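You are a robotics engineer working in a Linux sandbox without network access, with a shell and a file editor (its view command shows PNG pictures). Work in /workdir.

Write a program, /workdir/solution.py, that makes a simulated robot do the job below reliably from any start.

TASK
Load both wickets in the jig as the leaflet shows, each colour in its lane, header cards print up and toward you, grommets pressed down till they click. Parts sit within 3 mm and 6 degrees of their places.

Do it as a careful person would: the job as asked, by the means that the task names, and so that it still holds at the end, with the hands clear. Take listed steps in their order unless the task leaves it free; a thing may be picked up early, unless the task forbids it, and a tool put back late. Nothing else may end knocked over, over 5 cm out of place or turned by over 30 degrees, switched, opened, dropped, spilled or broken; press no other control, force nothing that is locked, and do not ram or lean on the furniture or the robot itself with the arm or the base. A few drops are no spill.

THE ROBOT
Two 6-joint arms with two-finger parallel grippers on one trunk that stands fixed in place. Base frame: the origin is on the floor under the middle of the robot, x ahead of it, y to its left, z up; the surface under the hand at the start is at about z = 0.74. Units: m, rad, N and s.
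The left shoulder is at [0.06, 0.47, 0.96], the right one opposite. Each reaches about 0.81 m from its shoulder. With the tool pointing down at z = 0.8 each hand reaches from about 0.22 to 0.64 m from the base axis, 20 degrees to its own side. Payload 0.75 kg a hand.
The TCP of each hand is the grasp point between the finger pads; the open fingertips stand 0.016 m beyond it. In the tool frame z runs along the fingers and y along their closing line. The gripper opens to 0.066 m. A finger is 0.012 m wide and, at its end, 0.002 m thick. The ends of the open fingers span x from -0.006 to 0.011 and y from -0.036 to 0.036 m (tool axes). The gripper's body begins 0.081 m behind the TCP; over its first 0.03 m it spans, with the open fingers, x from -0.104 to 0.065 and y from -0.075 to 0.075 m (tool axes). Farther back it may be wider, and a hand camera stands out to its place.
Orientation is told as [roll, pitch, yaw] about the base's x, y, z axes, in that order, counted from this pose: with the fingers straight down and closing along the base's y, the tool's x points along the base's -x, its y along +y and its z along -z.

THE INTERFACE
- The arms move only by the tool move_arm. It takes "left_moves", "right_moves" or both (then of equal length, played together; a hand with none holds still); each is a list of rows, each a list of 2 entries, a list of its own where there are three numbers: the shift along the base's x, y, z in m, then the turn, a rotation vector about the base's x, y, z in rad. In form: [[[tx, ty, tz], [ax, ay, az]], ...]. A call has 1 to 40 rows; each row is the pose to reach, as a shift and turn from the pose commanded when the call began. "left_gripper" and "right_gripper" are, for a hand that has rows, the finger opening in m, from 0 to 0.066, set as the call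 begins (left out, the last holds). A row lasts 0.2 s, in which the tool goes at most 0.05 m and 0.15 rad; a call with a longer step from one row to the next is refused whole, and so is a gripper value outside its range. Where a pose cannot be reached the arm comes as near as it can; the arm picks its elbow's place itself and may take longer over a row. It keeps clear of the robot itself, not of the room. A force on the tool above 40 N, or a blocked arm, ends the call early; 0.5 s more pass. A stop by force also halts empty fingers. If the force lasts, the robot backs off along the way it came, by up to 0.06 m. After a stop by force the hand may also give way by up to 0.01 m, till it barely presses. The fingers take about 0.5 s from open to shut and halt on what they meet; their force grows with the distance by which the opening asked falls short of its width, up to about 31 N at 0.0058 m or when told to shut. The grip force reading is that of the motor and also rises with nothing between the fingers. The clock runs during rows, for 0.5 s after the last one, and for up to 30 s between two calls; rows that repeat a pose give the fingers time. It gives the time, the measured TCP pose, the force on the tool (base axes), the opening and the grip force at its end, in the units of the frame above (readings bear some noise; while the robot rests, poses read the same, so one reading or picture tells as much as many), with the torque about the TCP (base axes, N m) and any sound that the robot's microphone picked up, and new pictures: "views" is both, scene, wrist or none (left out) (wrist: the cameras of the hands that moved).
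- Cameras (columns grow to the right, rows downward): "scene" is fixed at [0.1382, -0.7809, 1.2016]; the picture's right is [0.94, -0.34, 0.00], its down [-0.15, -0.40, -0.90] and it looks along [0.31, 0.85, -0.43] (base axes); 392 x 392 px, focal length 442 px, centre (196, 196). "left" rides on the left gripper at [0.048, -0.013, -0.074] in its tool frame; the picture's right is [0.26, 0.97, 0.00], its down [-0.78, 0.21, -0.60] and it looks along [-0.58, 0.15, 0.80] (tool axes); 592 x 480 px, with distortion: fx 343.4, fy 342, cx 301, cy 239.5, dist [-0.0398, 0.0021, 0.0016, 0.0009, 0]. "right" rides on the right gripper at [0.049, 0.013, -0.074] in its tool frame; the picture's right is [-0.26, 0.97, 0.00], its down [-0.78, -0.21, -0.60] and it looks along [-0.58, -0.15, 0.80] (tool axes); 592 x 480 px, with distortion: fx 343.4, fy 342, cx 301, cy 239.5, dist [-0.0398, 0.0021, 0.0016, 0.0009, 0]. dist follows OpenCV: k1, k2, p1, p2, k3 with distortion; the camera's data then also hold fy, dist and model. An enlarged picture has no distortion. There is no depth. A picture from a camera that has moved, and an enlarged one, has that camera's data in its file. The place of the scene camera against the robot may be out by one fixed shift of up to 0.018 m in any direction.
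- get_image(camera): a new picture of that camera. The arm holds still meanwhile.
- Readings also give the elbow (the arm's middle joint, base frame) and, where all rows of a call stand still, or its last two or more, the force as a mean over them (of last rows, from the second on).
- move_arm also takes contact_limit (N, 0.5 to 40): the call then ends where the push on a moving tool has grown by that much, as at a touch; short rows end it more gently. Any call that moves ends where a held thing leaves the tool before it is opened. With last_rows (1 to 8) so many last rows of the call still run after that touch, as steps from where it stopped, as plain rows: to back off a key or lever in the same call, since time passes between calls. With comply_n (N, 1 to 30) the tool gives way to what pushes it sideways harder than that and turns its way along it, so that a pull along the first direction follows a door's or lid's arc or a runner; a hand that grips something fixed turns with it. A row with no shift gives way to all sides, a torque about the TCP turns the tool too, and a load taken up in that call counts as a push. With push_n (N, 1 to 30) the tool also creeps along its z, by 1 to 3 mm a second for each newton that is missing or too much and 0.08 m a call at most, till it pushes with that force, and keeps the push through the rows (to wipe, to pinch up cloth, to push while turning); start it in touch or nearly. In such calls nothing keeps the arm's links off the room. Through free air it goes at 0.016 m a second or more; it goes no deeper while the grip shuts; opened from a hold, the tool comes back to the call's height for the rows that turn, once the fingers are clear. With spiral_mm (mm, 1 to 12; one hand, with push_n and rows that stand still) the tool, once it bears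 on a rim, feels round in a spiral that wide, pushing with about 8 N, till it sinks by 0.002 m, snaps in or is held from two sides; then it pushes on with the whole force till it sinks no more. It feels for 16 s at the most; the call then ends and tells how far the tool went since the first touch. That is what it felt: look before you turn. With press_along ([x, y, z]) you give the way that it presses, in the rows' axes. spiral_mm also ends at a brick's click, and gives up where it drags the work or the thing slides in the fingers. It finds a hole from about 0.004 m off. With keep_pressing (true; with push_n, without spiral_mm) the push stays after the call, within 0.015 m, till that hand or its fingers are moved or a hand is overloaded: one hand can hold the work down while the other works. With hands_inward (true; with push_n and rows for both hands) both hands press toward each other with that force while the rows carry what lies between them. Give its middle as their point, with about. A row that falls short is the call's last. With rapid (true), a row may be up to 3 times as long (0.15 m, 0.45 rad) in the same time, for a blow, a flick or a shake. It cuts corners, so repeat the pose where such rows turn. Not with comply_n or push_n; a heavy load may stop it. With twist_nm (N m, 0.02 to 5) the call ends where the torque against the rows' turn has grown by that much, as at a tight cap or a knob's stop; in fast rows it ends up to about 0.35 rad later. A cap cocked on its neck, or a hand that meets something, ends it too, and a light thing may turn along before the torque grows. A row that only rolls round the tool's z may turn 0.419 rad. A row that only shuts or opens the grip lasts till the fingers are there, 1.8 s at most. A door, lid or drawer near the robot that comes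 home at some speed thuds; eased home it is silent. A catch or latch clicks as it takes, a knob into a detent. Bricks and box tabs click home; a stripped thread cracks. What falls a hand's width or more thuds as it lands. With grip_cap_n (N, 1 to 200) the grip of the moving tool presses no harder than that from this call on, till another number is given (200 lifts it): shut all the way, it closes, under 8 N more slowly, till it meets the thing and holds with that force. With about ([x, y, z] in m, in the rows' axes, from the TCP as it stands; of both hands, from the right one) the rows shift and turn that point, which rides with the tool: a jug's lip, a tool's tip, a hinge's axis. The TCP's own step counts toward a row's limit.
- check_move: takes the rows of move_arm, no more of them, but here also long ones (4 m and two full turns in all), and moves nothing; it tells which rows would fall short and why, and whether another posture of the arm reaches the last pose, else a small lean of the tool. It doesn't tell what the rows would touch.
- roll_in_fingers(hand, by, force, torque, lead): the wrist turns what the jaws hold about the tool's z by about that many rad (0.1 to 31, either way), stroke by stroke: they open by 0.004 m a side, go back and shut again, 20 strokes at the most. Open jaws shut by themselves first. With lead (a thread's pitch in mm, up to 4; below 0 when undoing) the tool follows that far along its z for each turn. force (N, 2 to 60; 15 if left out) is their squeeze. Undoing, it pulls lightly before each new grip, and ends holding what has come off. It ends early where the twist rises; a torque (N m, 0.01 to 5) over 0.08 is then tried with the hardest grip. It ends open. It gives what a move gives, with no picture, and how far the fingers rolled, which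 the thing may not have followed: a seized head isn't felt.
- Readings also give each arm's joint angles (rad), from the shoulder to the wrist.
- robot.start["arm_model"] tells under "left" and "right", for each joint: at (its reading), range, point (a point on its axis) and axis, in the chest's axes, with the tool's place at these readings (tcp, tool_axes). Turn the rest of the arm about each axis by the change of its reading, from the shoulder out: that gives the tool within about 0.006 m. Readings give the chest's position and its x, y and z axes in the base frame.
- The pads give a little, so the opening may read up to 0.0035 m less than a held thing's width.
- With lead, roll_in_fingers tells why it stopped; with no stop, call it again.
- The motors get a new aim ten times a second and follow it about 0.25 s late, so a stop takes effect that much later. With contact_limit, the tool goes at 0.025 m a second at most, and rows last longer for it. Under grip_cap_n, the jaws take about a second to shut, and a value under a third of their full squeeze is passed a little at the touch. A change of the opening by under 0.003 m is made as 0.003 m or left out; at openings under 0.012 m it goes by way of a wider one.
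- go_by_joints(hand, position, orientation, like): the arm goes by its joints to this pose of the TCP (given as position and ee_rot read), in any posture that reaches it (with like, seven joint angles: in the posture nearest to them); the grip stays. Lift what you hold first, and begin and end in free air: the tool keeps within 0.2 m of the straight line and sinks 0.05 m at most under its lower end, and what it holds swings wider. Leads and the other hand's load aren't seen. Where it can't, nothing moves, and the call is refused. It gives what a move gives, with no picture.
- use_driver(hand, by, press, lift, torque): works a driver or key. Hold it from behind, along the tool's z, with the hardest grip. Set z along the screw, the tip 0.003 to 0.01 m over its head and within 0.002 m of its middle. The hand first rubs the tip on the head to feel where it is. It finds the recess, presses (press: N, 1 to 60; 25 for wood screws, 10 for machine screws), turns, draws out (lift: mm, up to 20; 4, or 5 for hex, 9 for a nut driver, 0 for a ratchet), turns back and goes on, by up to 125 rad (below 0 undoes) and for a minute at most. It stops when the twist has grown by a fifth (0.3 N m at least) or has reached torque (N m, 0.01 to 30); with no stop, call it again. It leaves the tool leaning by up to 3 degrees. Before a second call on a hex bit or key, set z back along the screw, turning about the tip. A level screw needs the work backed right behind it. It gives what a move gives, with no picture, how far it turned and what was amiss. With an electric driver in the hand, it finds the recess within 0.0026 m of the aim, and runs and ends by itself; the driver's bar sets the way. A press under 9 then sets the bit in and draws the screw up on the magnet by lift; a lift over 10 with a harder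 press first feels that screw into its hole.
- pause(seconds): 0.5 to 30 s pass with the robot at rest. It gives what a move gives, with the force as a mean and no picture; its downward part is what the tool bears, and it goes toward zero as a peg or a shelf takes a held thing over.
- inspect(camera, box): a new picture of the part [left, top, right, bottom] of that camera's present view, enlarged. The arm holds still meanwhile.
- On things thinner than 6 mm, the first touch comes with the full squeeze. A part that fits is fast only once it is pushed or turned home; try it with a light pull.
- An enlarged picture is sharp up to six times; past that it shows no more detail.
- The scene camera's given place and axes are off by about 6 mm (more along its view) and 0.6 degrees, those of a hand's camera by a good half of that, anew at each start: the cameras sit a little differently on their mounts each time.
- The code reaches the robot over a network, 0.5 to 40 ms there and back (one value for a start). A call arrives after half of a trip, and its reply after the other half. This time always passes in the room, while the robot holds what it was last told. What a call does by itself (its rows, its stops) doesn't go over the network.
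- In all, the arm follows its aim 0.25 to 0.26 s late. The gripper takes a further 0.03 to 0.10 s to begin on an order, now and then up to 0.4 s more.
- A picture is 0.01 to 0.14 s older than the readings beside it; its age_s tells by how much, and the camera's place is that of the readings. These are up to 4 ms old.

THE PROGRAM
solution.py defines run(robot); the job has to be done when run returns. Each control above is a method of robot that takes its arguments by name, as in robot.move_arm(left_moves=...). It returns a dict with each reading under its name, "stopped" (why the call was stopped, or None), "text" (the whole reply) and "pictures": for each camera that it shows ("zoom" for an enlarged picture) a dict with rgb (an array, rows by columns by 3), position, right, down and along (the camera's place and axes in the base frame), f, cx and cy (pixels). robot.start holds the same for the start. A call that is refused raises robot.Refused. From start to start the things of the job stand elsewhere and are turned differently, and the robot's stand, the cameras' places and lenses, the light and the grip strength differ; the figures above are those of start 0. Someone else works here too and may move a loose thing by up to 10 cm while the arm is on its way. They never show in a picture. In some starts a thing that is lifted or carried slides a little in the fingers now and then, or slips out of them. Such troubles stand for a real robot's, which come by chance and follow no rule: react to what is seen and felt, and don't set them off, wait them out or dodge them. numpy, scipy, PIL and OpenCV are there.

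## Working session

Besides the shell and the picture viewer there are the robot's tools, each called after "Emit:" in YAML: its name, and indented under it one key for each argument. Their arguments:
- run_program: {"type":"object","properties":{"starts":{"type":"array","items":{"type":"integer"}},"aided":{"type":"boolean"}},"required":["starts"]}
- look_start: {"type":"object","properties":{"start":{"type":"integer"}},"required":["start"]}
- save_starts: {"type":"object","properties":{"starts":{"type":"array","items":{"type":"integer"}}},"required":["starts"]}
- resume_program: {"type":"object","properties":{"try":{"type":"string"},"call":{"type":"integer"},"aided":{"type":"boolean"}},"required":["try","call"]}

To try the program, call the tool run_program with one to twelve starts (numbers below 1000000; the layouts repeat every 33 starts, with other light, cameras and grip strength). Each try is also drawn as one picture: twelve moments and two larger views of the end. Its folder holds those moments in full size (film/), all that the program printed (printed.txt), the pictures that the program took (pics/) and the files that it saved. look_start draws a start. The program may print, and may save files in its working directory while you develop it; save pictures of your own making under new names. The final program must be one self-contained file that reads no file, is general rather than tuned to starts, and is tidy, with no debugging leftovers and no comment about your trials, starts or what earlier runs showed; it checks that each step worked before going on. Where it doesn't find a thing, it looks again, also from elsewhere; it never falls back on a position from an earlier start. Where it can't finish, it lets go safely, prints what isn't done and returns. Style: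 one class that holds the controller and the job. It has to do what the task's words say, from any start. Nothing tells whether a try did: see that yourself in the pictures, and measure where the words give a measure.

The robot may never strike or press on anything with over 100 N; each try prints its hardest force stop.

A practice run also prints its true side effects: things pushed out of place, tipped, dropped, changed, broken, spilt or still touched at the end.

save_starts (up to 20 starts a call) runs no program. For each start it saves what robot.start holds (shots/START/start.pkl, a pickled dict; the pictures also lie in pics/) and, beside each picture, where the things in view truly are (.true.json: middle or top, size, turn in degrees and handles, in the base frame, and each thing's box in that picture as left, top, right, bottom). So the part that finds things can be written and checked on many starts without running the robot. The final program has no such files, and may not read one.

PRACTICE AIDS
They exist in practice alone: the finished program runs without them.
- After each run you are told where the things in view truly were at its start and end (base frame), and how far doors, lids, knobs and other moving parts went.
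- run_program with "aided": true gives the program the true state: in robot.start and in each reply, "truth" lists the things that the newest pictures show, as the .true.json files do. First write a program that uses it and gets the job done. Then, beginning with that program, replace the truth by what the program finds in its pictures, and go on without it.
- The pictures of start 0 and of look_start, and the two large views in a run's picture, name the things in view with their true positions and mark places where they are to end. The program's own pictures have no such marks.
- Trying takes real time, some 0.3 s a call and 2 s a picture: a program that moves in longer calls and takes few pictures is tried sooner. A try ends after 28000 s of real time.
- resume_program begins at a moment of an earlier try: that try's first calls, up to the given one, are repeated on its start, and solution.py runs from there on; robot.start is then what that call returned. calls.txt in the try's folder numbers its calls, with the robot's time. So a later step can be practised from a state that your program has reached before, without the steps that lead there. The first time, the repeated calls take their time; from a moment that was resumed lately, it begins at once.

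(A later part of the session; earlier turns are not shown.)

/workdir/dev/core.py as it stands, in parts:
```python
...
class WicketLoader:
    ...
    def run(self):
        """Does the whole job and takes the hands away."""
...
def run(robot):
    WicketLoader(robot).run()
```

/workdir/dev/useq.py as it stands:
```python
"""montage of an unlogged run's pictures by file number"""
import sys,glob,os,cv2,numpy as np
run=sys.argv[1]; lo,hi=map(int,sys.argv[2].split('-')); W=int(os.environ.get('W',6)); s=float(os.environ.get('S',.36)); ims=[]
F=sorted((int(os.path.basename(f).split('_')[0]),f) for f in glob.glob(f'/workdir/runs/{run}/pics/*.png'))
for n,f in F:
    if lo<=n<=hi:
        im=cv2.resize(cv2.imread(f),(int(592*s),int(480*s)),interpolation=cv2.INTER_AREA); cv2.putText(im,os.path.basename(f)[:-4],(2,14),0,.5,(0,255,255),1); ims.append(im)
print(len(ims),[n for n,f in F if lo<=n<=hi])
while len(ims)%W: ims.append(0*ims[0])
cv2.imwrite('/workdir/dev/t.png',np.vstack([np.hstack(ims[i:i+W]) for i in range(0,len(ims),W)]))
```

View /workdir/dev/t.png

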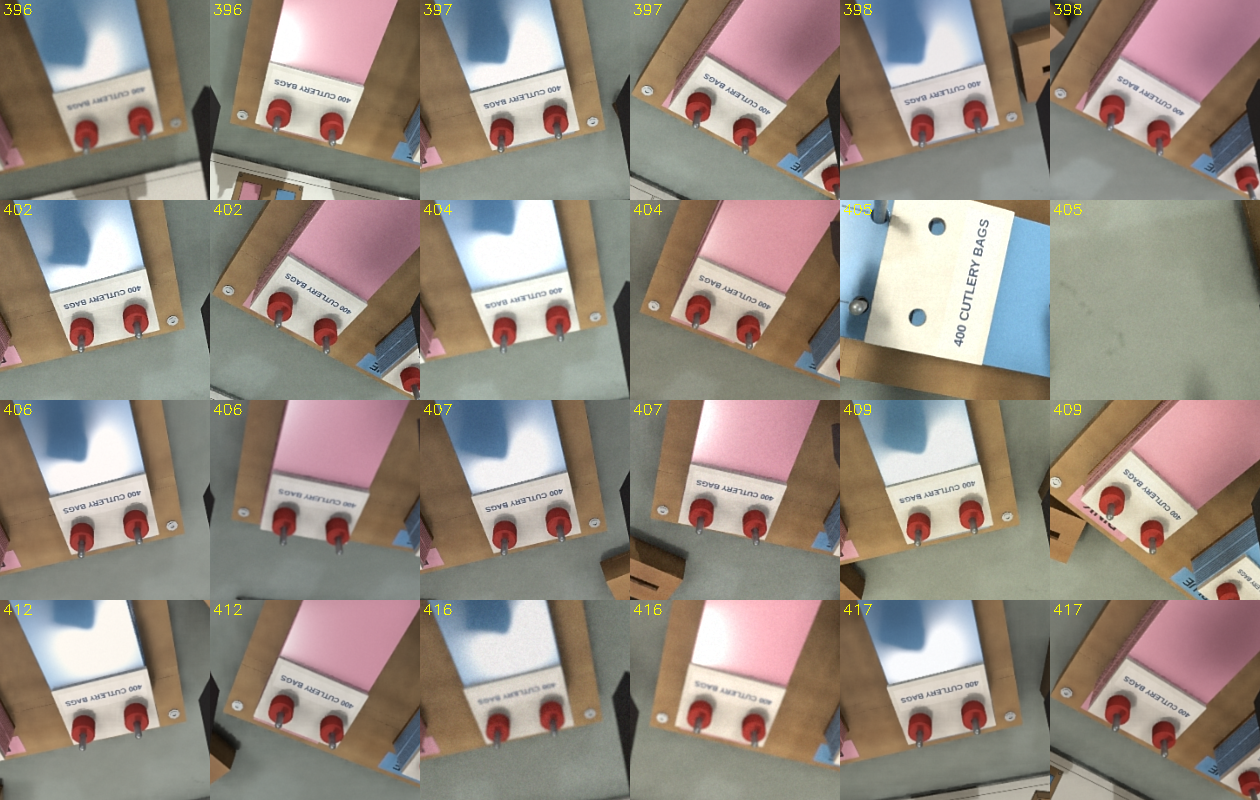

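```bash
cd /workdir && head -5 runs/073_start405/calls.txt; grep -n -i "left the\|stopped" runs/073_start405/calls.txt | head; awk '$0 ~ /./' runs/073_start405/calls.txt | sed -n '520,720p' | cut -c1-170; ls runs/073_start405/pics | grep png | tr '\n' ' '
```

```text
1 0.8 s go_by_joints
2 1.5 s go_by_joints
3 4.0 s move_arm
4 5.5 s move_arm
5 6.2 s move_arm
520 789.6 s move_arm
521 791.3 s move_arm
522 792.2 s move_arm
523 793.9 s move_arm
524 795.9 s move_arm
525 798.6 s move_arm
526 799.3 s move_arm
527 804.4 s move_arm
528 806.5 s move_arm
529 807.3 s move_arm
530 809.7 s move_arm
531 811.6 s move_arm
532 812.5 s move_arm
533 813.5 s move_arm
534 814.4 s move_arm
535 815.3 s move_arm
536 816.2 s move_arm
537 817.2 s move_arm
538 818.1 s move_arm
539 819.0 s move_arm
540 820.0 s move_arm
541 820.9 s move_arm
542 821.8 s move_arm
543 822.7 s move_arm
544 823.6 s move_arm
545 824.6 s move_arm
546 825.5 s move_arm
547 826.4 s move_arm
548 827.3 s move_arm
549 828.1 s move_arm
550 830.6 s move_arm
551 833.1 s move_arm
552 834.0 s move_arm
553 835.2 s move_arm
554 836.1 s move_arm
555 837.8 s move_arm
556 838.7 s move_arm
557 840.5 s move_arm
558 842.0 s move_arm
559 844.3 s move_arm
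560 845.5 s move_arm
561 846.2 s move_arm
562 848.8 s move_arm
563 849.5 s move_arm
564 853.8 s move_arm
565 858.1 s move_arm
566 860.1 s move_arm
567 861.6 s move_arm
568 862.9 s move_arm
569 864.3 s move_arm
570 865.0 s move_arm
571 869.9 s move_arm
572 874.2 s move_arm
573 875.1 s move_arm
574 875.8 s move_arm
575 880.4 s move_arm
576 881.6 s move_arm
577 882.3 s move_arm
578 883.5 s move_arm
579 884.2 s move_arm
580 896.4 s move_arm
581 897.3 s move_arm
582 898.0 s move_arm
583 899.6 s move_arm
584 900.3 s move_arm
585 904.9 s move_arm
586 905.6 s move_arm
587 917.2 s move_arm
588 918.5 s move_arm
589 920.0 s move_arm
590 920.8 s move_arm
591 921.6 s move_arm
592 923.1 s move_arm
593 924.4 s move_arm
594 926.1 s move_arm
595 927.1 s move_arm
596 928.8 s move_arm
597 930.5 s move_arm
598 932.0 s move_arm
599 933.4 s move_arm
600 939.3 s move_arm
601 941.9 s move_arm
602 942.7 s move_arm
603 944.2 s move_arm
604 945.1 s move_arm
605 947.5 s move_arm
606 948.8 s move_arm
607 950.3 s move_arm
608 951.1 s move_arm
609 955.5 s move_arm
610 956.2 s move_arm
611 957.5 s move_arm
612 958.3 s move_arm
613 970.2 s move_arm
614 970.9 s move_arm
615 972.3 s move_arm
616 973.0 s move_arm
617 977.6 s move_arm
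618 978.3 s move_arm
619 987.5 s move_arm
620 989.1 s move_arm
621 989.8 s move_arm
622 990.6 s move_arm
623 991.9 s move_arm
624 993.4 s move_arm
625 995.1 s move_arm
626 996.1 s move_arm
627 997.6 s move_arm
628 999.5 s move_arm
629 1000.9 s move_arm
630 1002.2 s move_arm
631 1008.1 s move_arm
632 1011.6 s move_arm
633 1012.4 s move_arm
634 1018.1 s move_arm
635 1018.8 s move_arm
636 1020.7 s move_arm
637 1022.5 s move_arm
638 1023.4 s move_arm
639 1024.3 s move_arm
640 1025.2 s move_arm
641 1026.2 s move_arm
642 1027.1 s move_arm
643 1028.0 s move_arm
644 1029.3 s move_arm
645 1030.6 s move_arm
646 1033.0 s move_arm
647 1034.5 s move_arm
648 1035.2 s move_arm
649 1039.9 s move_arm
650 1040.6 s move_arm
651 1043.0 s move_arm
652 1043.7 s move_arm
653 1046.3 s move_arm
654 1047.1 s move_arm
655 1059.2 s move_arm
656 1060.1 s move_arm
657 1060.8 s move_arm
658 1062.6 s move_arm
659 1063.3 s move_arm
660 1067.9 s move_arm
661 1068.6 s move_arm
662 1078.4 s move_arm
663 1079.9 s move_arm
664 1080.6 s move_arm
665 1082.0 s move_arm
666 1082.8 s move_arm
667 1084.2 s move_arm
668 1085.6 s move_arm
669 1086.9 s move_arm
670 1088.4 s move_arm
671 1089.8 s move_arm
672 1090.7 s move_arm
673 1092.4 s move_arm
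674 1093.7 s move_arm
675 1095.0 s move_arm
676 1101.0 s move_arm
677 1103.7 s move_arm
678 1104.8 s move_arm
679 1106.3 s move_arm
680 1107.3 s move_arm
681 1109.6 s move_arm
682 1111.1 s move_arm
683 1114.5 s move_arm
684 1115.2 s move_arm
685 1116.7 s move_arm
686 1117.5 s move_arm
687 1119.0 s move_arm
688 1119.8 s move_arm
689 1131.2 s move_arm
690 1132.3 s move_arm
691 1133.1 s move_arm
692 1134.6 s move_arm
693 1135.4 s move_arm
694 1139.9 s move_arm
695 1140.7 s move_arm
696 1151.6 s move_arm
697 1156.2 s move_arm
698 1157.7 s move_arm
699 1159.0 s move_arm
700 1159.8 s move_arm
701 1160.6 s move_arm
702 1161.8 s move_arm
703 1163.3 s move_arm
704 1165.1 s move_arm
705 1166.6 s move_arm
706 1168.3 s move_arm
707 1169.7 s move_arm
708 1171.0 s move_arm
709 1176.9 s move_arm
710 1179.5 s move_arm
711 1180.5 s move_arm
712 1182.5 s move_arm
713 1183.4 s move_arm
714 1185.7 s move_arm
715 1188.1 s move_arm
716 1192.2 s move_arm
717 1196.6 s move_arm
718 1197.3 s move_arm
719 1198.9 s move_arm
720 1199.6 s move_arm
000_left.png 000_right.png 000_scene.png 006_left.png 008_left.png 011_left.png 013_left.png 016_left.png 019_left.png 025_left.png 029_left.png 031_left.png 034_left.png 036_left.png 038_left.png 041_left.png 044_left.png 046_left.png 050_right.png 053_right.png 055_right.png 058_right.png 060_right.png 063_right.png 069_right.png 073_right.png 075_right.png 078_right.png 080_right.png 083_right.png 085_right.png 088_right.png 090_right.png 093_right.png 096_left.png 1001_left.png 1004_right.png 1006_right.png 1008_right.png 100_left.png 1014_left.png 1016_left.png 101_left.png 1029_left.png 1031_left.png 1045_left.png 1047_left.png 1049_left.png 1052_right.png 1054_right.png 1056_right.png 1061_left.png 1062_left.png 1073_left.png 1080_right.png 1082_right.png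 1084_right.png 1086_right.png 1088_right.png 1090_right.png 1095_right.png 1096_right.png 1108_right.png 1111_right.png 1122_right.png 1124_right.png 1126_right.png 1128_right.png 112_left.png 1130_right.png 1132_right.png 1134_right.png 1136_right.png 1138_right.png 1140_right.png 1142_right.png 1144_right.png 1146_right.png 1149_right.png 1151_right.png 1153_right.png 1155_right.png 1157_right.png 1159_right.png 1162_right.png 1164_right.png 1166_right.png 1171_left.png 1172_left.png 117_left.png 1188_left.png 1191_left.png 1208_left.png 1210_left.png 1212_left.png 1214_left.png 1217_right.png 1219_right.png 1221_right.png 1225_right.png 1228_right.png 1241_right.png 1247_right.png 1249_right.png 1251_right.png 1255_right.png 1257_right.png 1259_right.png 1267_left.png 1269_left.png 1279_left.png 1282_left.png 1296_left.png 1298_left.png 1300_left.png 1303_right.png 1305_right.png 1308_right.png 1311_right.png 1312_right.png 1322_right.png 1324_right.png 1352_right.png 1354_right.png 1356_right.png 1359_right.png 1361_right.png 1363_right.png 1372_left.png 1373_left.png 1383_left.png 1387_left.png 1396_left.png 1399_left.png 1401_left.png 1403_left.png 1406_right.png 1408_right.png 1410_right.png 1415_left.png 1416_left.png 1426_left.png 1431_left.png 1440_left.png 148_left.png 154_left.png 182_left.png 193_left.png 195_left.png 202_right.png 203_right.png 214_right.png 217_right.png 241_right.png 249_right.png 251_right.png 256_left.png 257_left.png 265_left.png 270_left.png 283_left.png 291_left.png 293_left.png 297_right.png 300_right.png 308_right.png 312_right.png 326_right.png 338_right.png 340_right.png 345_left.png 346_left.png 359_left.png 362_left.png 383_left.png 394_left.png 396_left.png 400_right.png 401_right.png 414_right.png 417_right.png 451_right.png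 459_right.png 462_right.png 466_left.png 467_left.png 479_left.png 483_left.png 507_left.png 514_left.png 516_left.png 522_right.png 523_right.png 532_right.png 537_right.png 553_right.png 560_right.png 562_right.png 567_left.png 568_left.png 577_left.png 580_left.png 601_left.png 613_left.png 615_left.png 623_right.png 627_right.png 630_right.png 632_right.png 635_right.png 637_right.png 639_right.png 644_right.png 645_right.png 656_right.png 662_right.png 664_right.png 666_right.png 669_right.png 671_right.png 673_right.png 676_right.png 677_right.png 688_right.png 690_right.png 704_right.png 706_right.png 708_right.png 710_right.png 713_right.png 715_right.png 717_right.png 721_right.png 723_right.png 735_right.png 741_right.png 743_right.png 745_right.png 748_right.png 750_right.png 753_right.png 758_left.png 759_left.png 769_left.png 777_right.png 779_right.png 781_right.png 783_right.png 785_right.png 787_right.png 791_left.png 792_left.png 803_left.png 805_left.png 813_left.png 815_left.png 817_left.png 819_left.png 822_right.png 824_right.png 826_right.png 832_left.png 833_left.png 843_left.png 845_left.png 857_left.png 859_left.png 861_left.png 863_left.png 867_right.png 869_right.png 871_right.png 876_left.png 880_left.png 892_left.png 894_left.png 905_left.png 908_left.png 910_left.png 912_left.png 915_right.png 917_right.png 919_right.png 925_left.png 926_left.png 940_left.png 942_left.png 950_left.png 952_left.png 954_left.png 956_left.png 959_right.png 961_right.png 963_right.png 967_left.png 968_left.png 981_left.png 983_left.png 994_left.png 997_left.png 999_left.png 
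```

```bash
cd /workdir && W=5 S=0.5 python dev/useq.py 073_start405 567-690; cat dev/e2.py; cat dev/build.py; cat dev/harness.py; cat dev/ckpt.py
```

```text
27 [567, 568, 577, 580, 601, 613, 615, 623, 627, 630, 632, 635, 637, 639, 644, 645, 656, 662, 664, 666, 669, 671, 673, 676, 677, 688, 690]
VERBOSE = ()
class Enough(BaseException): pass
def experiment(job):
    job.verbose = False; old = job.recover; job.patience = 25
    def recover():
        if sum('SHOVE' in x or x.startswith('Trouble') for x in LINES) > 9: raise Enough
        old()
    job.recover = recover
    with suppress(Enough): job.run()
    job.robot.get_image(camera='scene')
import sys
s=open('/workdir/dev/core.py').read()
if len(sys.argv)>1: s+=open('/workdir/dev/harness.py').read()+open(f'/workdir/dev/{sys.argv[1]}.py').read()
if len(sys.argv)>2: s+='\nSTATE=%r\n'%[open(f'/workdir/dev/state_{a}.txt').read() for a in sys.argv[2:]]
if len(sys.argv)>2: import os; s+='LAST=%s\n'%os.environ.get('LAST',-1)
compile(s,'solution.py','exec'); open('/workdir/solution.py','w').write(s); print('built',len(s.splitlines()),'lines')


# ======================= DEV HARNESS =======================
import pickle, time, traceback, sys
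np.set_printoptions(precision=4, suppress=True, linewidth=200)
class Tap:
    """logs all calls; pictures are stored in the run's pics folder anyway"""
    def __init__(s, robot):
        s._r = robot; s.start = robot.start; s.Refused = robot.Refused; s.log = [('start', {}, s.strip(robot.start))]
    def strip(s, r):
        d = dict(r); d['pictures'] = {k: {a: b for a, b in p.items() if a != 'rgb'} for k, p in r.get('pictures', {}).items()}
        return d
    def __getattr__(s, name):
        f = getattr(s._r, name)
        def g(**k):
            try: r = f(**k)
            except s.Refused as e:
                s.log.append((name, k, {'refused': str(e)})); print('REFUSED', name, e); raise
            s.log.append((name, k, s.strip(r)))
            if r.get('stopped'): print('  [%d] STOPPED' % (len(s.log) - 1), r['stopped'])
            odd = [x[:120] for x in r.get('text', '').split('\n') if x and not x.startswith(('left', 'right', 'chest', 'time', 'truth', 'stopped', 'stops so far', 'force stops', 'taken', 'heard: snap'))]
            if odd: print('  [%d] TEXT' % (len(s.log) - 1), odd)
            return r
        return g
def draw(view, kind, pose, solids=np.zeros((0, 6, 4)), im=None, col=(0, 255, 0)):
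    if im is None: im = np.ascontiguousarray(np.clip(view.image * (0.6 + 0.4 * view.free[..., None]), 0, 255).astype('u1'))
    P, D = WicketLoader.visible_edges(view, kind, pose, solids, 5)
    for u in project(view, apply(inverse(view.camera) @ pose, P)):
        if abs(u).max() < 2000: cv2.circle(im, (int(u[0] + .5), int(u[1] + .5)), 0, col, -1)
    return im
def desc(r):
    h=r.hold; x=-h[:3,0]; tip=apply(h,TIP)
    yaw=np.degrees(np.arctan2(-h[0,1],h[1,1])); lean=np.degrees(np.arcsin(x[2]))
    return '%s %s c%.1f y%.0f l%.0f at(%.0f,%.0f,%.0f)%s'%(r.thing.kind[:4],r.arm.side[0],r.cost,yaw,lean,*(tip*1e3),'' if r.spot is None else ' VIA(%.0f,%.0f,%.0f,%.0f)'%(*(r.spot[:3,3]*1e3),np.degrees(heading(r.spot))))
def six(T):
    d=twist(T); return '(%.1f %.1f %.1f|%.1f %.1f %.1f)'%(*(d[:3]*1e3),*np.degrees(d[3:]))
class Dev(WicketLoader):
    verbose = True
    fits = None
    def n(s): return len(s.robot.log) - 1
    def look(s, arm):
        v = super().look(arm); v.n = s.n(); return v
    def locate(s, kind, guess, views, spread, *a, **k):
        t = time.time(); f = super().locate(kind, guess, views, spread, *a, **k)
        if s.fits is None: s.fits = []
        s.fits.append(dict(kind=kind, guess=guess, pose=f.pose, support=f.support, views=[(v.n, v.arm.side, v.camera.copy(), v.focal, v.centre) for v in views]))
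        if s.verbose:
            print('  [%d] #%d %s %s s%.2f n%d c%.1f %s' % (s.n(), len(s.fits) - 1, sys._getframe(1).f_code.co_name[:9], kind[:4], f.support, f.count, f.colour, six(inverse(guess) @ f.pose)))
        return f
    def truth_of(s, thing):
        if getattr(s, 'slot', None) is None: s.slot = inverse(s.arms[0].base)[:3, 3]; s.slot = np.array([0.48 if s.slot[0] < 0.505 else 0.53, round(s.slot[1] / 0.05) * 0.05, 0.74])
        key = {'holder': 'holder', 'leaflet': 'leaflet', 'rest': 'rest'}.get(thing.kind, thing.kind)
        c = s.slot + middle_of(thing.kind, thing.pose)
        for l in s.robot.log[::-1]:
            if l[2].get('pictures'):
                T = [t for t in l[2].get('truth') or [] if key in t['name']]
                if T:
                    t = min(T, key=lambda t: length(c - t['centre'])); return 'true%s y%.0f t%.0f' % (((t['centre'] - c) * 1e3).round(), t['yaw'] + 90, t['tilt'])
                return ''
        return ''
    def add(s, kind, pose, astray=False):
        t = super().add(kind, pose, astray)
        if astray: print('  [%d] FOUND' % s.n(), kind, (middle_of(kind, pose) * 1e3).round(), 'y%.0f t%.0f' % (np.degrees(heading(pose)), np.degrees(np.arccos(pose[2, 2]))), s.truth_of(t))
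        return t
    def best_fit(s, kind, views, area):
        t = time.time(); n = len(s.fits or []); f = super().best_fit(kind, views, area)
        print('  [%d] best_fit %s %.0fs #%d' % (s.n(), kind, time.time() - t, n), ' '.join('%.2f' % f['support'] for f in s.fits[n:]), '-> %.2f' % f.support if f else '')
        s.extra = getattr(s, 'extra', None) or []
        s.extra.append(dict(kind=kind, area=area, views=[(v.n, v.arm.side, v.q, v.opening) for v in views], things=[dict(vars(t)) for t in s.things], places=[(p.kind, p.pose) for p in s.places if not p.thing],
                            arms=[{k: getattr(a, k) for k in ('base', 'offsets', 'mount', 'table_colour')} for a in s.arms]))
        return f
    def fill(s, place):
        s.verbose = place.kind in VERBOSE; s.at = [p is place for p in s.places].index(True)
        return super().fill(place)
    def travel(s, arm, goal, opening=None):
        drops = s.__dict__.setdefault('drops', {k: list(v) for k, v in globals().get('DROPS', {}).items()}); at = getattr(s, 'at', None)
        if arm.held and drops.get(at):
            share = drops[at].pop(0); follow = s.follow
            def cut(arm, wp, stride, opening):
                wp = np.array(wp); path = np.vstack([np.linspace(a, b, 20) for a, b in zip(wp, wp[1:])])
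                d = np.cumsum(np.append(0, length(np.diff(s.tool(arm, path)[:, :2, 3], axis=0)) + 1e-5))
                follow(arm, list(path[:max(2, np.searchsorted(d, share * d[-1]))][::5]), stride)
            s.follow = cut
            try: super().travel(arm, goal, opening)
            finally: del s.follow
            print('  [%d] DROP' % s.n(), arm.held.kind, (middle_of(arm.held.kind, arm.held.pose) * 1e3).round())
            s.set_fingers(arm, min(arm.opening + 0.012, OPEN)); s.set_fingers(arm, 0)
            raise Trouble('dropped')
        super().travel(arm, goal, opening)
    def grasp(s, r):
        print('[%d] PICK' % s.n(), desc(r) if hasattr(r, 'spot') else 'AGAIN ' + r.thing.kind); return super().grasp(r)
    def shows_print(s, view, header):
        r = super().shows_print(view, header)
        spots = grid(np.linspace(-0.018, -0.014, 5), np.linspace(-0.018, 0.018, 73), [BOXES["header"][1, 2]])
        pixels = project(view, apply(inverse(view.camera) @ header.pose, spots)).reshape(5, -1, 2)
        shades = np.log(sample(view.image, pixels)[..., 0] + 4)
        print("  [%d] PRINT %.3f %.2f" % (s.n(), np.percentile(abs(shades - cv2.blur(shades, (9, 1))), 60), sample(view.free, pixels).mean()))
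        if globals().get('FLIP') and not getattr(s, 'flipped', 0): s.flipped = 1; return False
        return r
    def put_down(s, arm, spot):
        print('  [%d] put_down' % s.n(), six(spot)); super().put_down(arm, spot)
    def shove(s, route, light):
        thing = route.thing; p = thing.pose; print('[%d] SHOVE' % s.n(), route.shift * 1e3); super().shove(route, light); print('  [%d] shoved' % s.n(), six(inverse(p) @ thing.pose))
    def seat(s, arm, place):
        t = arm.held; super().seat(arm, place); f = s.fits[-1]
        print('  [%d] seated' % s.n(), ((middle_of(t.kind, t.pose) - middle_of(t.kind, place.pose)) * 1e3).round(1), 's%.2f' % f['support'], s.truth_of(t), 'snap' * t.snapped)
    def thread(s, arm, mouth, depth):
        n = s.n(); super().thread(arm, mouth, depth)
        print('  [%d] thread x%d (%.1f %.1f %.1f)' % (s.n(), s.n() - n, *((arm.held.pose - mouth)[:3, 3] * 1e3)))
    def lower(s, arm, pose):
        n = s.n(); r = super().lower(arm, pose)
        if s.verbose or r > 0.003: print('  [%d] lower x%d (%.1f %.1f %.1f)' % (s.n(), s.n() - n, *((arm.held.pose - pose)[:3, 3] * 1e3)), s.reply[arm.side + '_wrist_force'])
        return r
    def follow(s, arm, *a, **k):
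        super().follow(arm, *a, **k); who = sys._getframe(1).f_code.co_name
        if s.verbose and who == 'press' or who == 'shove': print('  [%d] %s' % (s.n(), who), ((arm.held.pose[:3, 3] if arm.held else apply(s.tool(arm), TIP)) * 1e3).round(1), s.reply[arm.side + '_wrist_force'])
    def read(s, reply):
        r = super().read(reply)
        if sys._getframe(1).f_code.co_name == 'shove': print('  [%d] shove' % s.n(), (apply(s.tool(s.active), TIP) * 1e3).round(1), s.reply[s.active.side + '_wrist_force'])
        return r
    def set_fingers(s, arm, o, *a):
        super().set_fingers(arm, o, *a)
        if s.verbose and o == 0: print('  [%d] shut %.1f mm %.0f N' % (s.n(), arm.opening * 1e3, s.reply[arm.side + '_grip_force']))
_print = print; LINES = []
def print(*a):
    LINES.append(' '.join(map(str, a)))
    if len(a) == 2 and isinstance(a[1], Exception) and not isinstance(a[1], Trouble): LINES.append(traceback.format_exc())
def restore(tap):
    import base64, zlib
    states = [pickle.loads(zlib.decompress(base64.b64decode(x))) for x in STATE]
    state = min(states, key=lambda d: sum(length(a.q - np.array(tap.start[a.side + '_joint angles'])[a.joints] * a.signs) for a in d['arms']))
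    job = Dev.__new__(Dev); job.__dict__.update(state); job.robot = tap; job.failures = (Trouble, tap.Refused, ValueError, IndexError, cv2.error); job.drops = {}; job.flipped = 1
    for arm in job.arms: arm.rectify = Dev.describe_arm(arm.side, job.start0).rectify
    job.read(tap.start); job.get_ready = lambda: None
    fill = job.fill; job.fill = lambda place: bool(place.thing) or fill(place)
    return job
def run(robot):
    tap = Tap(robot); job = restore(tap) if 'STATE' in globals() else Dev(tap); t = time.time(); LINES.clear()
    try: experiment(job)
    except Exception: print(traceback.format_exc()); _print(LINES[-1][-600:])
    finally:
        if type(robot).__name__ == 'Fake': _print('\n'.join(LINES))
    _print('real %.0f s' % (time.time() - t), [x[:70] for x in LINES if x.startswith(('Trouble', 'Giving', 'Not done', 'Done'))][:8])
    if type(robot).__name__ != 'Fake':
        open('dev.txt', 'w').write('\n'.join(LINES) + '\n')
        pickle.dump(dict(log=tap.log, fits=job.fits, extra=getattr(job, 'extra', None)), open('log.pkl', 'wb'))
    return job
import sys,io,contextlib,base64,zlib,copy; sys.path.insert(0,'/workdir/dev')
from replay import *
run,call=sys.argv[1],int(sys.argv[2]); m=module(src=rundir(run)+'/solution.py')
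old=m.WicketLoader.recover
def recover(s):
    if s.n()>=call:
        d={k:v for k,v in s.__dict__.items() if k not in ('robot','fits','reply','get_ready','fetch_grommet','fill','recover','follow','extra','failures')}
        if 'start0' not in d:
            st=s.robot.start; d['start0']=dict(st,pictures={k:dict(p,rgb=np.zeros(p['rgb'].shape,'u1')) for k,p in st['pictures'].items()})
        for a in s.arms: a.rectify=None; a.sightings=[]
        for l in s.lanes: l.views=[]
        open(f'/workdir/dev/state_{run}_{s.n()}.txt','w').write(base64.b64encode(zlib.compress(pickle.dumps(d))).decode())
        sys.stderr.write(f'checkpoint {run}_{s.n()}\n'); raise End
    old(s)
m.WicketLoader.recover=recover
with contextlib.redirect_stdout(io.StringIO()):
    try: m.run(Fake(run))
    except End as e: sys.stderr.write(str(e))
```

View /workdir/dev/t.png

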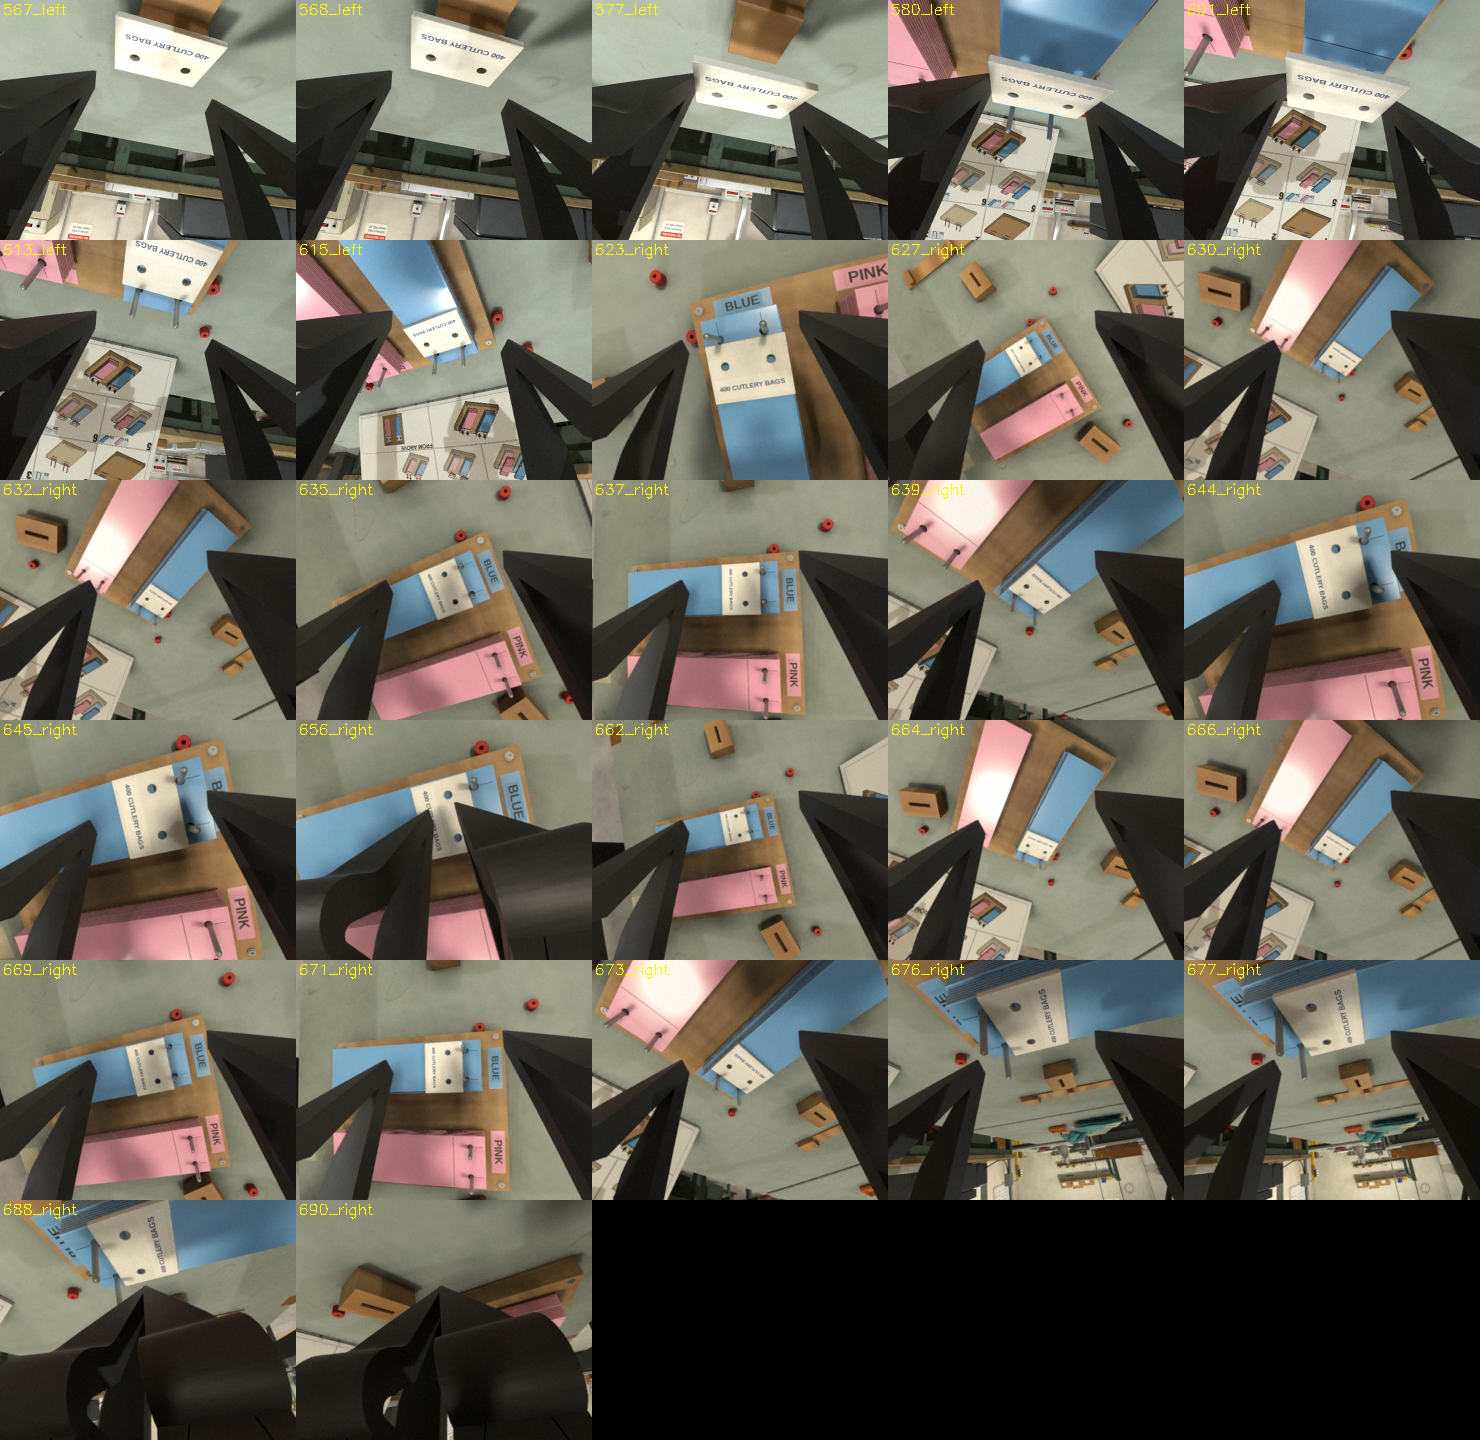

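```bash
cd /workdir && cat > dev/e16.py <<'EOF'
VERBOSE = ('header',)
class Enough(BaseException): pass
def experiment(job):
    job.verbose = False; old = job.recover; job.patience = 25
    def recover():
        if sum(x.startswith('Trouble') for x in LINES) > 5: raise Enough
        old()
    job.recover = recover
    with suppress(Enough): job.run()
    job.robot.get_image(camera='scene')
EOF
python dev/build.py e16; cat dev/replay.py; cat dev/ed.py
```

```text
built 2162 lines
import pickle, glob, sys, cv2, numpy as np
sys.path.insert(0,'/workdir/dev')
from util import mont
def rundir(run): return glob.glob(f'/workdir/runs/{run}')[0]
import functools, os
@functools.cache
def loadlog(run): return pickle.load(open(rundir(run)+'/log.pkl','rb'))
@functools.cache
def names(run):
    files=sorted({int(os.path.basename(f).split('_')[0]) for f in glob.glob(rundir(run)+'/pics/*.png')})
    ns=[i for i,l in enumerate(loadlog(run)['log']) if l[2].get('pictures')]
    assert len(ns)==len(files),(len(ns),len(files))
    return dict(zip(ns,files))
def picture(run,n,cam):
    return cv2.imread(f'{rundir(run)}/pics/{names(run)[n]:03d}_{cam}.png')[:,:,::-1].copy()
def reply(run,log,n):
    r=dict(log[n][2]); r['pictures']={k:dict(p,rgb=picture(run,n,k)) for k,p in r.get('pictures',{}).items()}; return r
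class End(BaseException): pass
class Fake:
    offline=True
    class Refused(Exception): pass
    def __init__(s,run,stop=None):
        s.run=run; s.log=loadlog(run)['log']; s.i=0; s.start=reply(run,s.log,0); s.stop=stop or len(s.log)-1
    def __getattr__(s,name):
        def g(**k):
            s.i+=1
            if s.i>s.stop or s.log[s.i][0]!=name: raise End(f'end at {s.i} {name}')
            if 'refused' in s.log[s.i][2]: raise s.Refused(s.log[s.i][2]['refused'])
            return reply(s.run,s.log,s.i)
        return g
def module(exp=None,src=None):
    import types
    m=types.ModuleType('sol')
    s=open(src).read() if src else open('/workdir/dev/core.py').read()+open('/workdir/dev/harness.py').read()+(open(f'/workdir/dev/{exp}.py').read() if exp else '')
    open('/tmp/sol.py','w').write(s)
    exec(compile(s,'/tmp/sol.py','exec'),m.__dict__); return m
def showfits(m,run,idx,cols=3,size=None,crop=None,fn='/workdir/dev/t.png',guess=False):
    D=loadlog(run); st=reply(run,D['log'],0); arms={s:m.WicketLoader.describe_arm(s,st) for s in m.SIDES}; ims=[];lab=[]
    for i in idx:
        f=D['fits'][i]
        for n,side,cam,focal,centre in f['views'][-2:]:
            im=cv2.remap(picture(run,n,side),*arms[side].rectify,cv2.INTER_CUBIC); v=m.Record(camera=cam,focal=focal,centre=centre)
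            z=1
            if crop:
                c=m.project(v,m.apply(m.inverse(cam)@f['pose'],crop[1] if len(crop)>1 else m.BOXES[f['kind']].mean(0))); z=400/crop[0]
                M=np.array([[z,0,200-z*c[0]],[0,z,200-z*c[1]]]); im=cv2.warpAffine(im,M,(400,400),flags=cv2.INTER_CUBIC); v.focal=focal*z; v.centre=centre*z+M[:,2]
            if guess: m.draw(v,f['kind'],f['guess'],im=im,col=(255,255,0))
            ims.append(m.draw(v,f['kind'],f['pose'],im=im)); lab.append('#%d [%d] %s %.2f'%(i,n,f['kind'],f['support']))
    mont(ims,cols,fn=fn,size=size,labels=lab)
import re
s=open('/workdir/dev/core.py').read()
def rep(a,b,n=1):
    global s
    assert s.count(a)>=1,a
    assert n!=1 or s.count(a)==1,('many',a)
    s=s.replace(a,b)
def method(name,new):
    global s
    m=re.search(r'(    @staticmethod\n)?    def %s\(.*?\n(?=\n    (def |@|# ---)|\n\ndef )'%name,s,re.S)
    assert m,name
    s=s[:m.start()]+new.strip('\n')+'\n'+s[m.end():] if new else s[:m.start()]+s[m.end()+1:]
def save():
    compile(s,'core','exec'); open('/workdir/dev/core.py','w').write(s); print(len(s.splitlines()),'lines')
```

Emit:
run_program:
  starts: [405]
  aided: true

```text
start 405: the program ran to its end; ended at 1291 s after 904 calls; force stops 0; side effects: none; picture: runs/074_start405/film.png
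truly, at the start (base frame, m): wire wicket middle [0.5, 0.193, 0.786], turned -87.0 degrees; backing card middle [0.43, 0.306, 0.756], turned -90.0 degrees; blue bag wad middle [0.398, 0.115, 0.747], turned -90.0 degrees; blue bag wad middle [0.359, 0.206, 0.747], turned -100.0 degrees; header card middle [0.582, 0.305, 0.756], turned -90.0 degrees; wire wicket middle [0.538, -0.208, 0.786], turned -71.0 degrees; backing card middle [0.354, -0.44, 0.756], turned -76.0 degrees; pink bag wad middle [0.389, -0.22, 0.747], turned 93.0 degrees; pink bag wad middle [0.379, -0.314, 0.747], turned -91.0 degrees; header card middle [0.502, -0.402, 0.756], turned -76.0 degrees; rubber grommet middle [0.618, 0.089, 0.746], turned 9.0 degrees; rubber grommet middle [0.546, 0.061, 0.746], turned -8.0 degrees; rubber grommet middle [0.539, -0.329, 0.746], turned 75.0 degrees; rubber grommet middle [0.603, -0.208, 0.746], turned 121.0 degrees; wire holder middle [0.538, -0.208, 0.753], turned -71.0 degrees; card rest middle [0.4, -0.428, 0.747], turned -76.0 degrees
truly, at the end (base frame, m): wire wicket middle [0.53, 0.002, 0.786], turned -90.0 degrees; backing card middle [0.453, 0.002, 0.768], turned -90.0 degrees; blue bag wad middle [0.453, 0.002, 0.777], turned -90.0 degrees; blue bag wad middle [0.453, 0.003, 0.791], turned -90.0 degrees; header card middle [0.525, 0.002, 0.8], turned -90.0 degrees; wire wicket middle [0.53, -0.101, 0.786], turned -90.0 degrees; backing card middle [0.453, -0.102, 0.768], turned -90.0 degrees; pink bag wad middle [0.452, -0.102, 0.791], turned -90.0 degrees; pink bag wad middle [0.452, -0.102, 0.777], turned -90.0 degrees; header card middle [0.524, -0.102, 0.8], turned -90.0 degrees; rubber grommet middle [0.53, 0.018, 0.808], turned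 -7.0 degrees; rubber grommet middle [0.53, -0.014, 0.808], turned 24.0 degrees; rubber grommet middle [0.53, -0.085, 0.809], turned 137.0 degrees; card rest middle [0.4, -0.428, 0.747], turned -76.0 degrees; card rest middle [0.477, 0.306, 0.747], turned -90.0 degrees
real 673 s ['Done: both wickets are loaded.']
```

```bash
cd /workdir && grep -n -A32 "PICK head" runs/074_start405/dev.txt | cut -c1-150 | head -80; W=2 S=1.2 python dev/useq.py 073_start405 568-613; cat runs/073_start405/pics/580_left.json
```

```text
25:[494] PICK head l c5.0 y-0 l35 at(-1,0,1)
26-  [498] #165 fit_resti head s0.78 n184 c0.9 (2.0 1.4 -0.9|-0.0 -0.2 0.1)
27-  [499] #166 fit_resti head s0.78 n178 c0.9 (0.2 -0.2 0.0|-0.0 -0.1 -0.0)
28-  [499] PRINT 0.140 1.00
29-  [508] shut 55.4 mm 10 N
30-  [510] #167 check_gri head s0.71 n181 c0.9 (-0.4 -0.1 0.6|-0.6 -0.2 -0.4)
31-  [510] #168 check_gri head s0.71 n181 c0.9 (-0.4 -0.1 0.7|-0.6 -0.2 -0.5)
32-  [514] #169 check_gri head s0.73 n180 c0.9 (0.1 0.0 -0.0|-0.1 -0.0 -0.1)
33-  [514] #170 check_gri head s0.73 n180 c0.9 (0.1 0.0 -0.0|-0.1 -0.0 -0.2)
34-  [514] #171 measure_w wick s0.89 n114 c1.0 (0.1 -0.1 -0.1|-0.3 0.4 0.1)
35-  [536] thread x21 (-1.4 1.0 -6.7)
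36-  [537] #172 check_gri head s0.72 n172 c0.9 (0.1 0.1 -0.1|0.1 0.1 0.1)
37-  [537] #173 check_gri head s0.71 n172 c0.9 (0.1 0.1 -0.1|0.1 0.1 0.2)
38-  [540] lower x3 (-0.3 -0.3 1.2) [5.8, -6.8, 5.3]
39-  [547] #174 fit_anyho head s0.80 n176 c1.0 (0.3 0.2 -0.5|-0.0 1.2 -0.3)
40-  [547] seated [ 0.3  0.2 -0.4] s0.80 true[-0.  1.  0.] y0 t0 
41:[547] PICK head r c0.9 y-0 l15 at(-1,0,-1)
42-  [551] #175 fit_resti head s1.00 n179 c0.9 (0.3 -0.2 -0.4|-0.0 0.0 -0.2)
43-  [554] #176 fit_resti head s1.00 n181 c0.7 (-0.1 0.2 -0.1|0.0 0.0 0.1)
44-  [554] PRINT 0.132 1.00
45-  [560] shut 55.4 mm 10 N
46-  [562] #177 check_gri head s0.73 n188 c0.7 (0.1 -0.2 0.1|-0.8 -0.1 0.1)
47-  [562] #178 check_gri head s0.76 n187 c0.6 (0.3 -0.3 -0.0|-1.1 -0.1 -0.4)
48-  [566] #179 check_gri head s0.83 n190 c0.4 (-0.1 0.1 0.2|0.1 0.7 0.2)
49-  [566] #180 check_gri head s0.83 n188 c0.4 (-0.1 0.1 0.2|0.1 0.7 0.2)
50-  [566] #181 measure_w wick s0.90 n115 c1.0 (0.0 0.2 0.0|0.1 -0.4 0.3)
51-  [587] thread x20 (-1.5 -2.0 -7.3)
52-  [588] #182 check_gri head s0.80 n178 c0.4 (-0.0 0.0 0.0|0.1 -0.1 0.1)
53-  [588] #183 check_gri head s0.79 n181 c0.4 (0.0 0.0 0.0|0.1 -0.1 0.0)
54-  [593] lower x5 (-0.3 -0.3 4.9) [0.0, 0.9, 0.8]
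55-  [600] #184 fit_anyho head s0.87 n230 c1.0 (-0.7 -0.2 -0.2|0.4 0.4 0.5)
56-  [600] seated [-0.7 -0.3 -0.2] s0.87 true[-0.  0.  0.] y0 t0 
57-[600] PICK grom l c4.4 y-30 l30 at(0,0,6)
58-  [644] thread x25 (1.4 0.4 -1.1)
59-  [676] thread x25 (-1.4 0.1 -9.2)
60-  [708] seated [ 0.7 -0.3  0.3] s0.79 true[-1.  0. -0.] y83 t0 snap
61-[708] PICK grom l c4.6 y-75 l30 at(0,0,6)
62-  [748] thread x16 (-0.9 -0.0 -6.8)
63-  [770] seated [0.1 0.4 0.8] s0.82 true[-0. -0. -1.] y114 t0 snap
64-[770] PICK grom r c1.3 y30 l15 at(0,0,7)
65-  [813] thread x20 (-2.2 -2.2 -9.0)
66-  [839] seated [-0.   0.2  0.1] s0.88 true[ 0. -0.  1.] y227 t1 snap
67-[839] PICK grom r c0.8 y15 l10 at(0,0,7)
68-  [872] thread x15 (-0.7 -0.8 -6.1)
69-  [894] seated [0.3 0.1 0.4] s0.83 true[-0.  1.  1.] y205 t0 snap
70-Done: both wickets are loaded.
5 [568, 577, 580, 601, 613]
{"position": [0.4087, -0.0011, 0.8676], "right": [-0.2307, 0.9685, -0.0927], "down": [0.3926, 0.1799, 0.902], "along": [0.8903, 0.1717, -0.4218], "f": 343.4, "cx": 301.0, "cy": 239.5, "fy": 342.0, "dist": [-0.0398, 0.0021, 0.0016, 0.0009, 0], "model": "radial", "age_s": 0.04}
```

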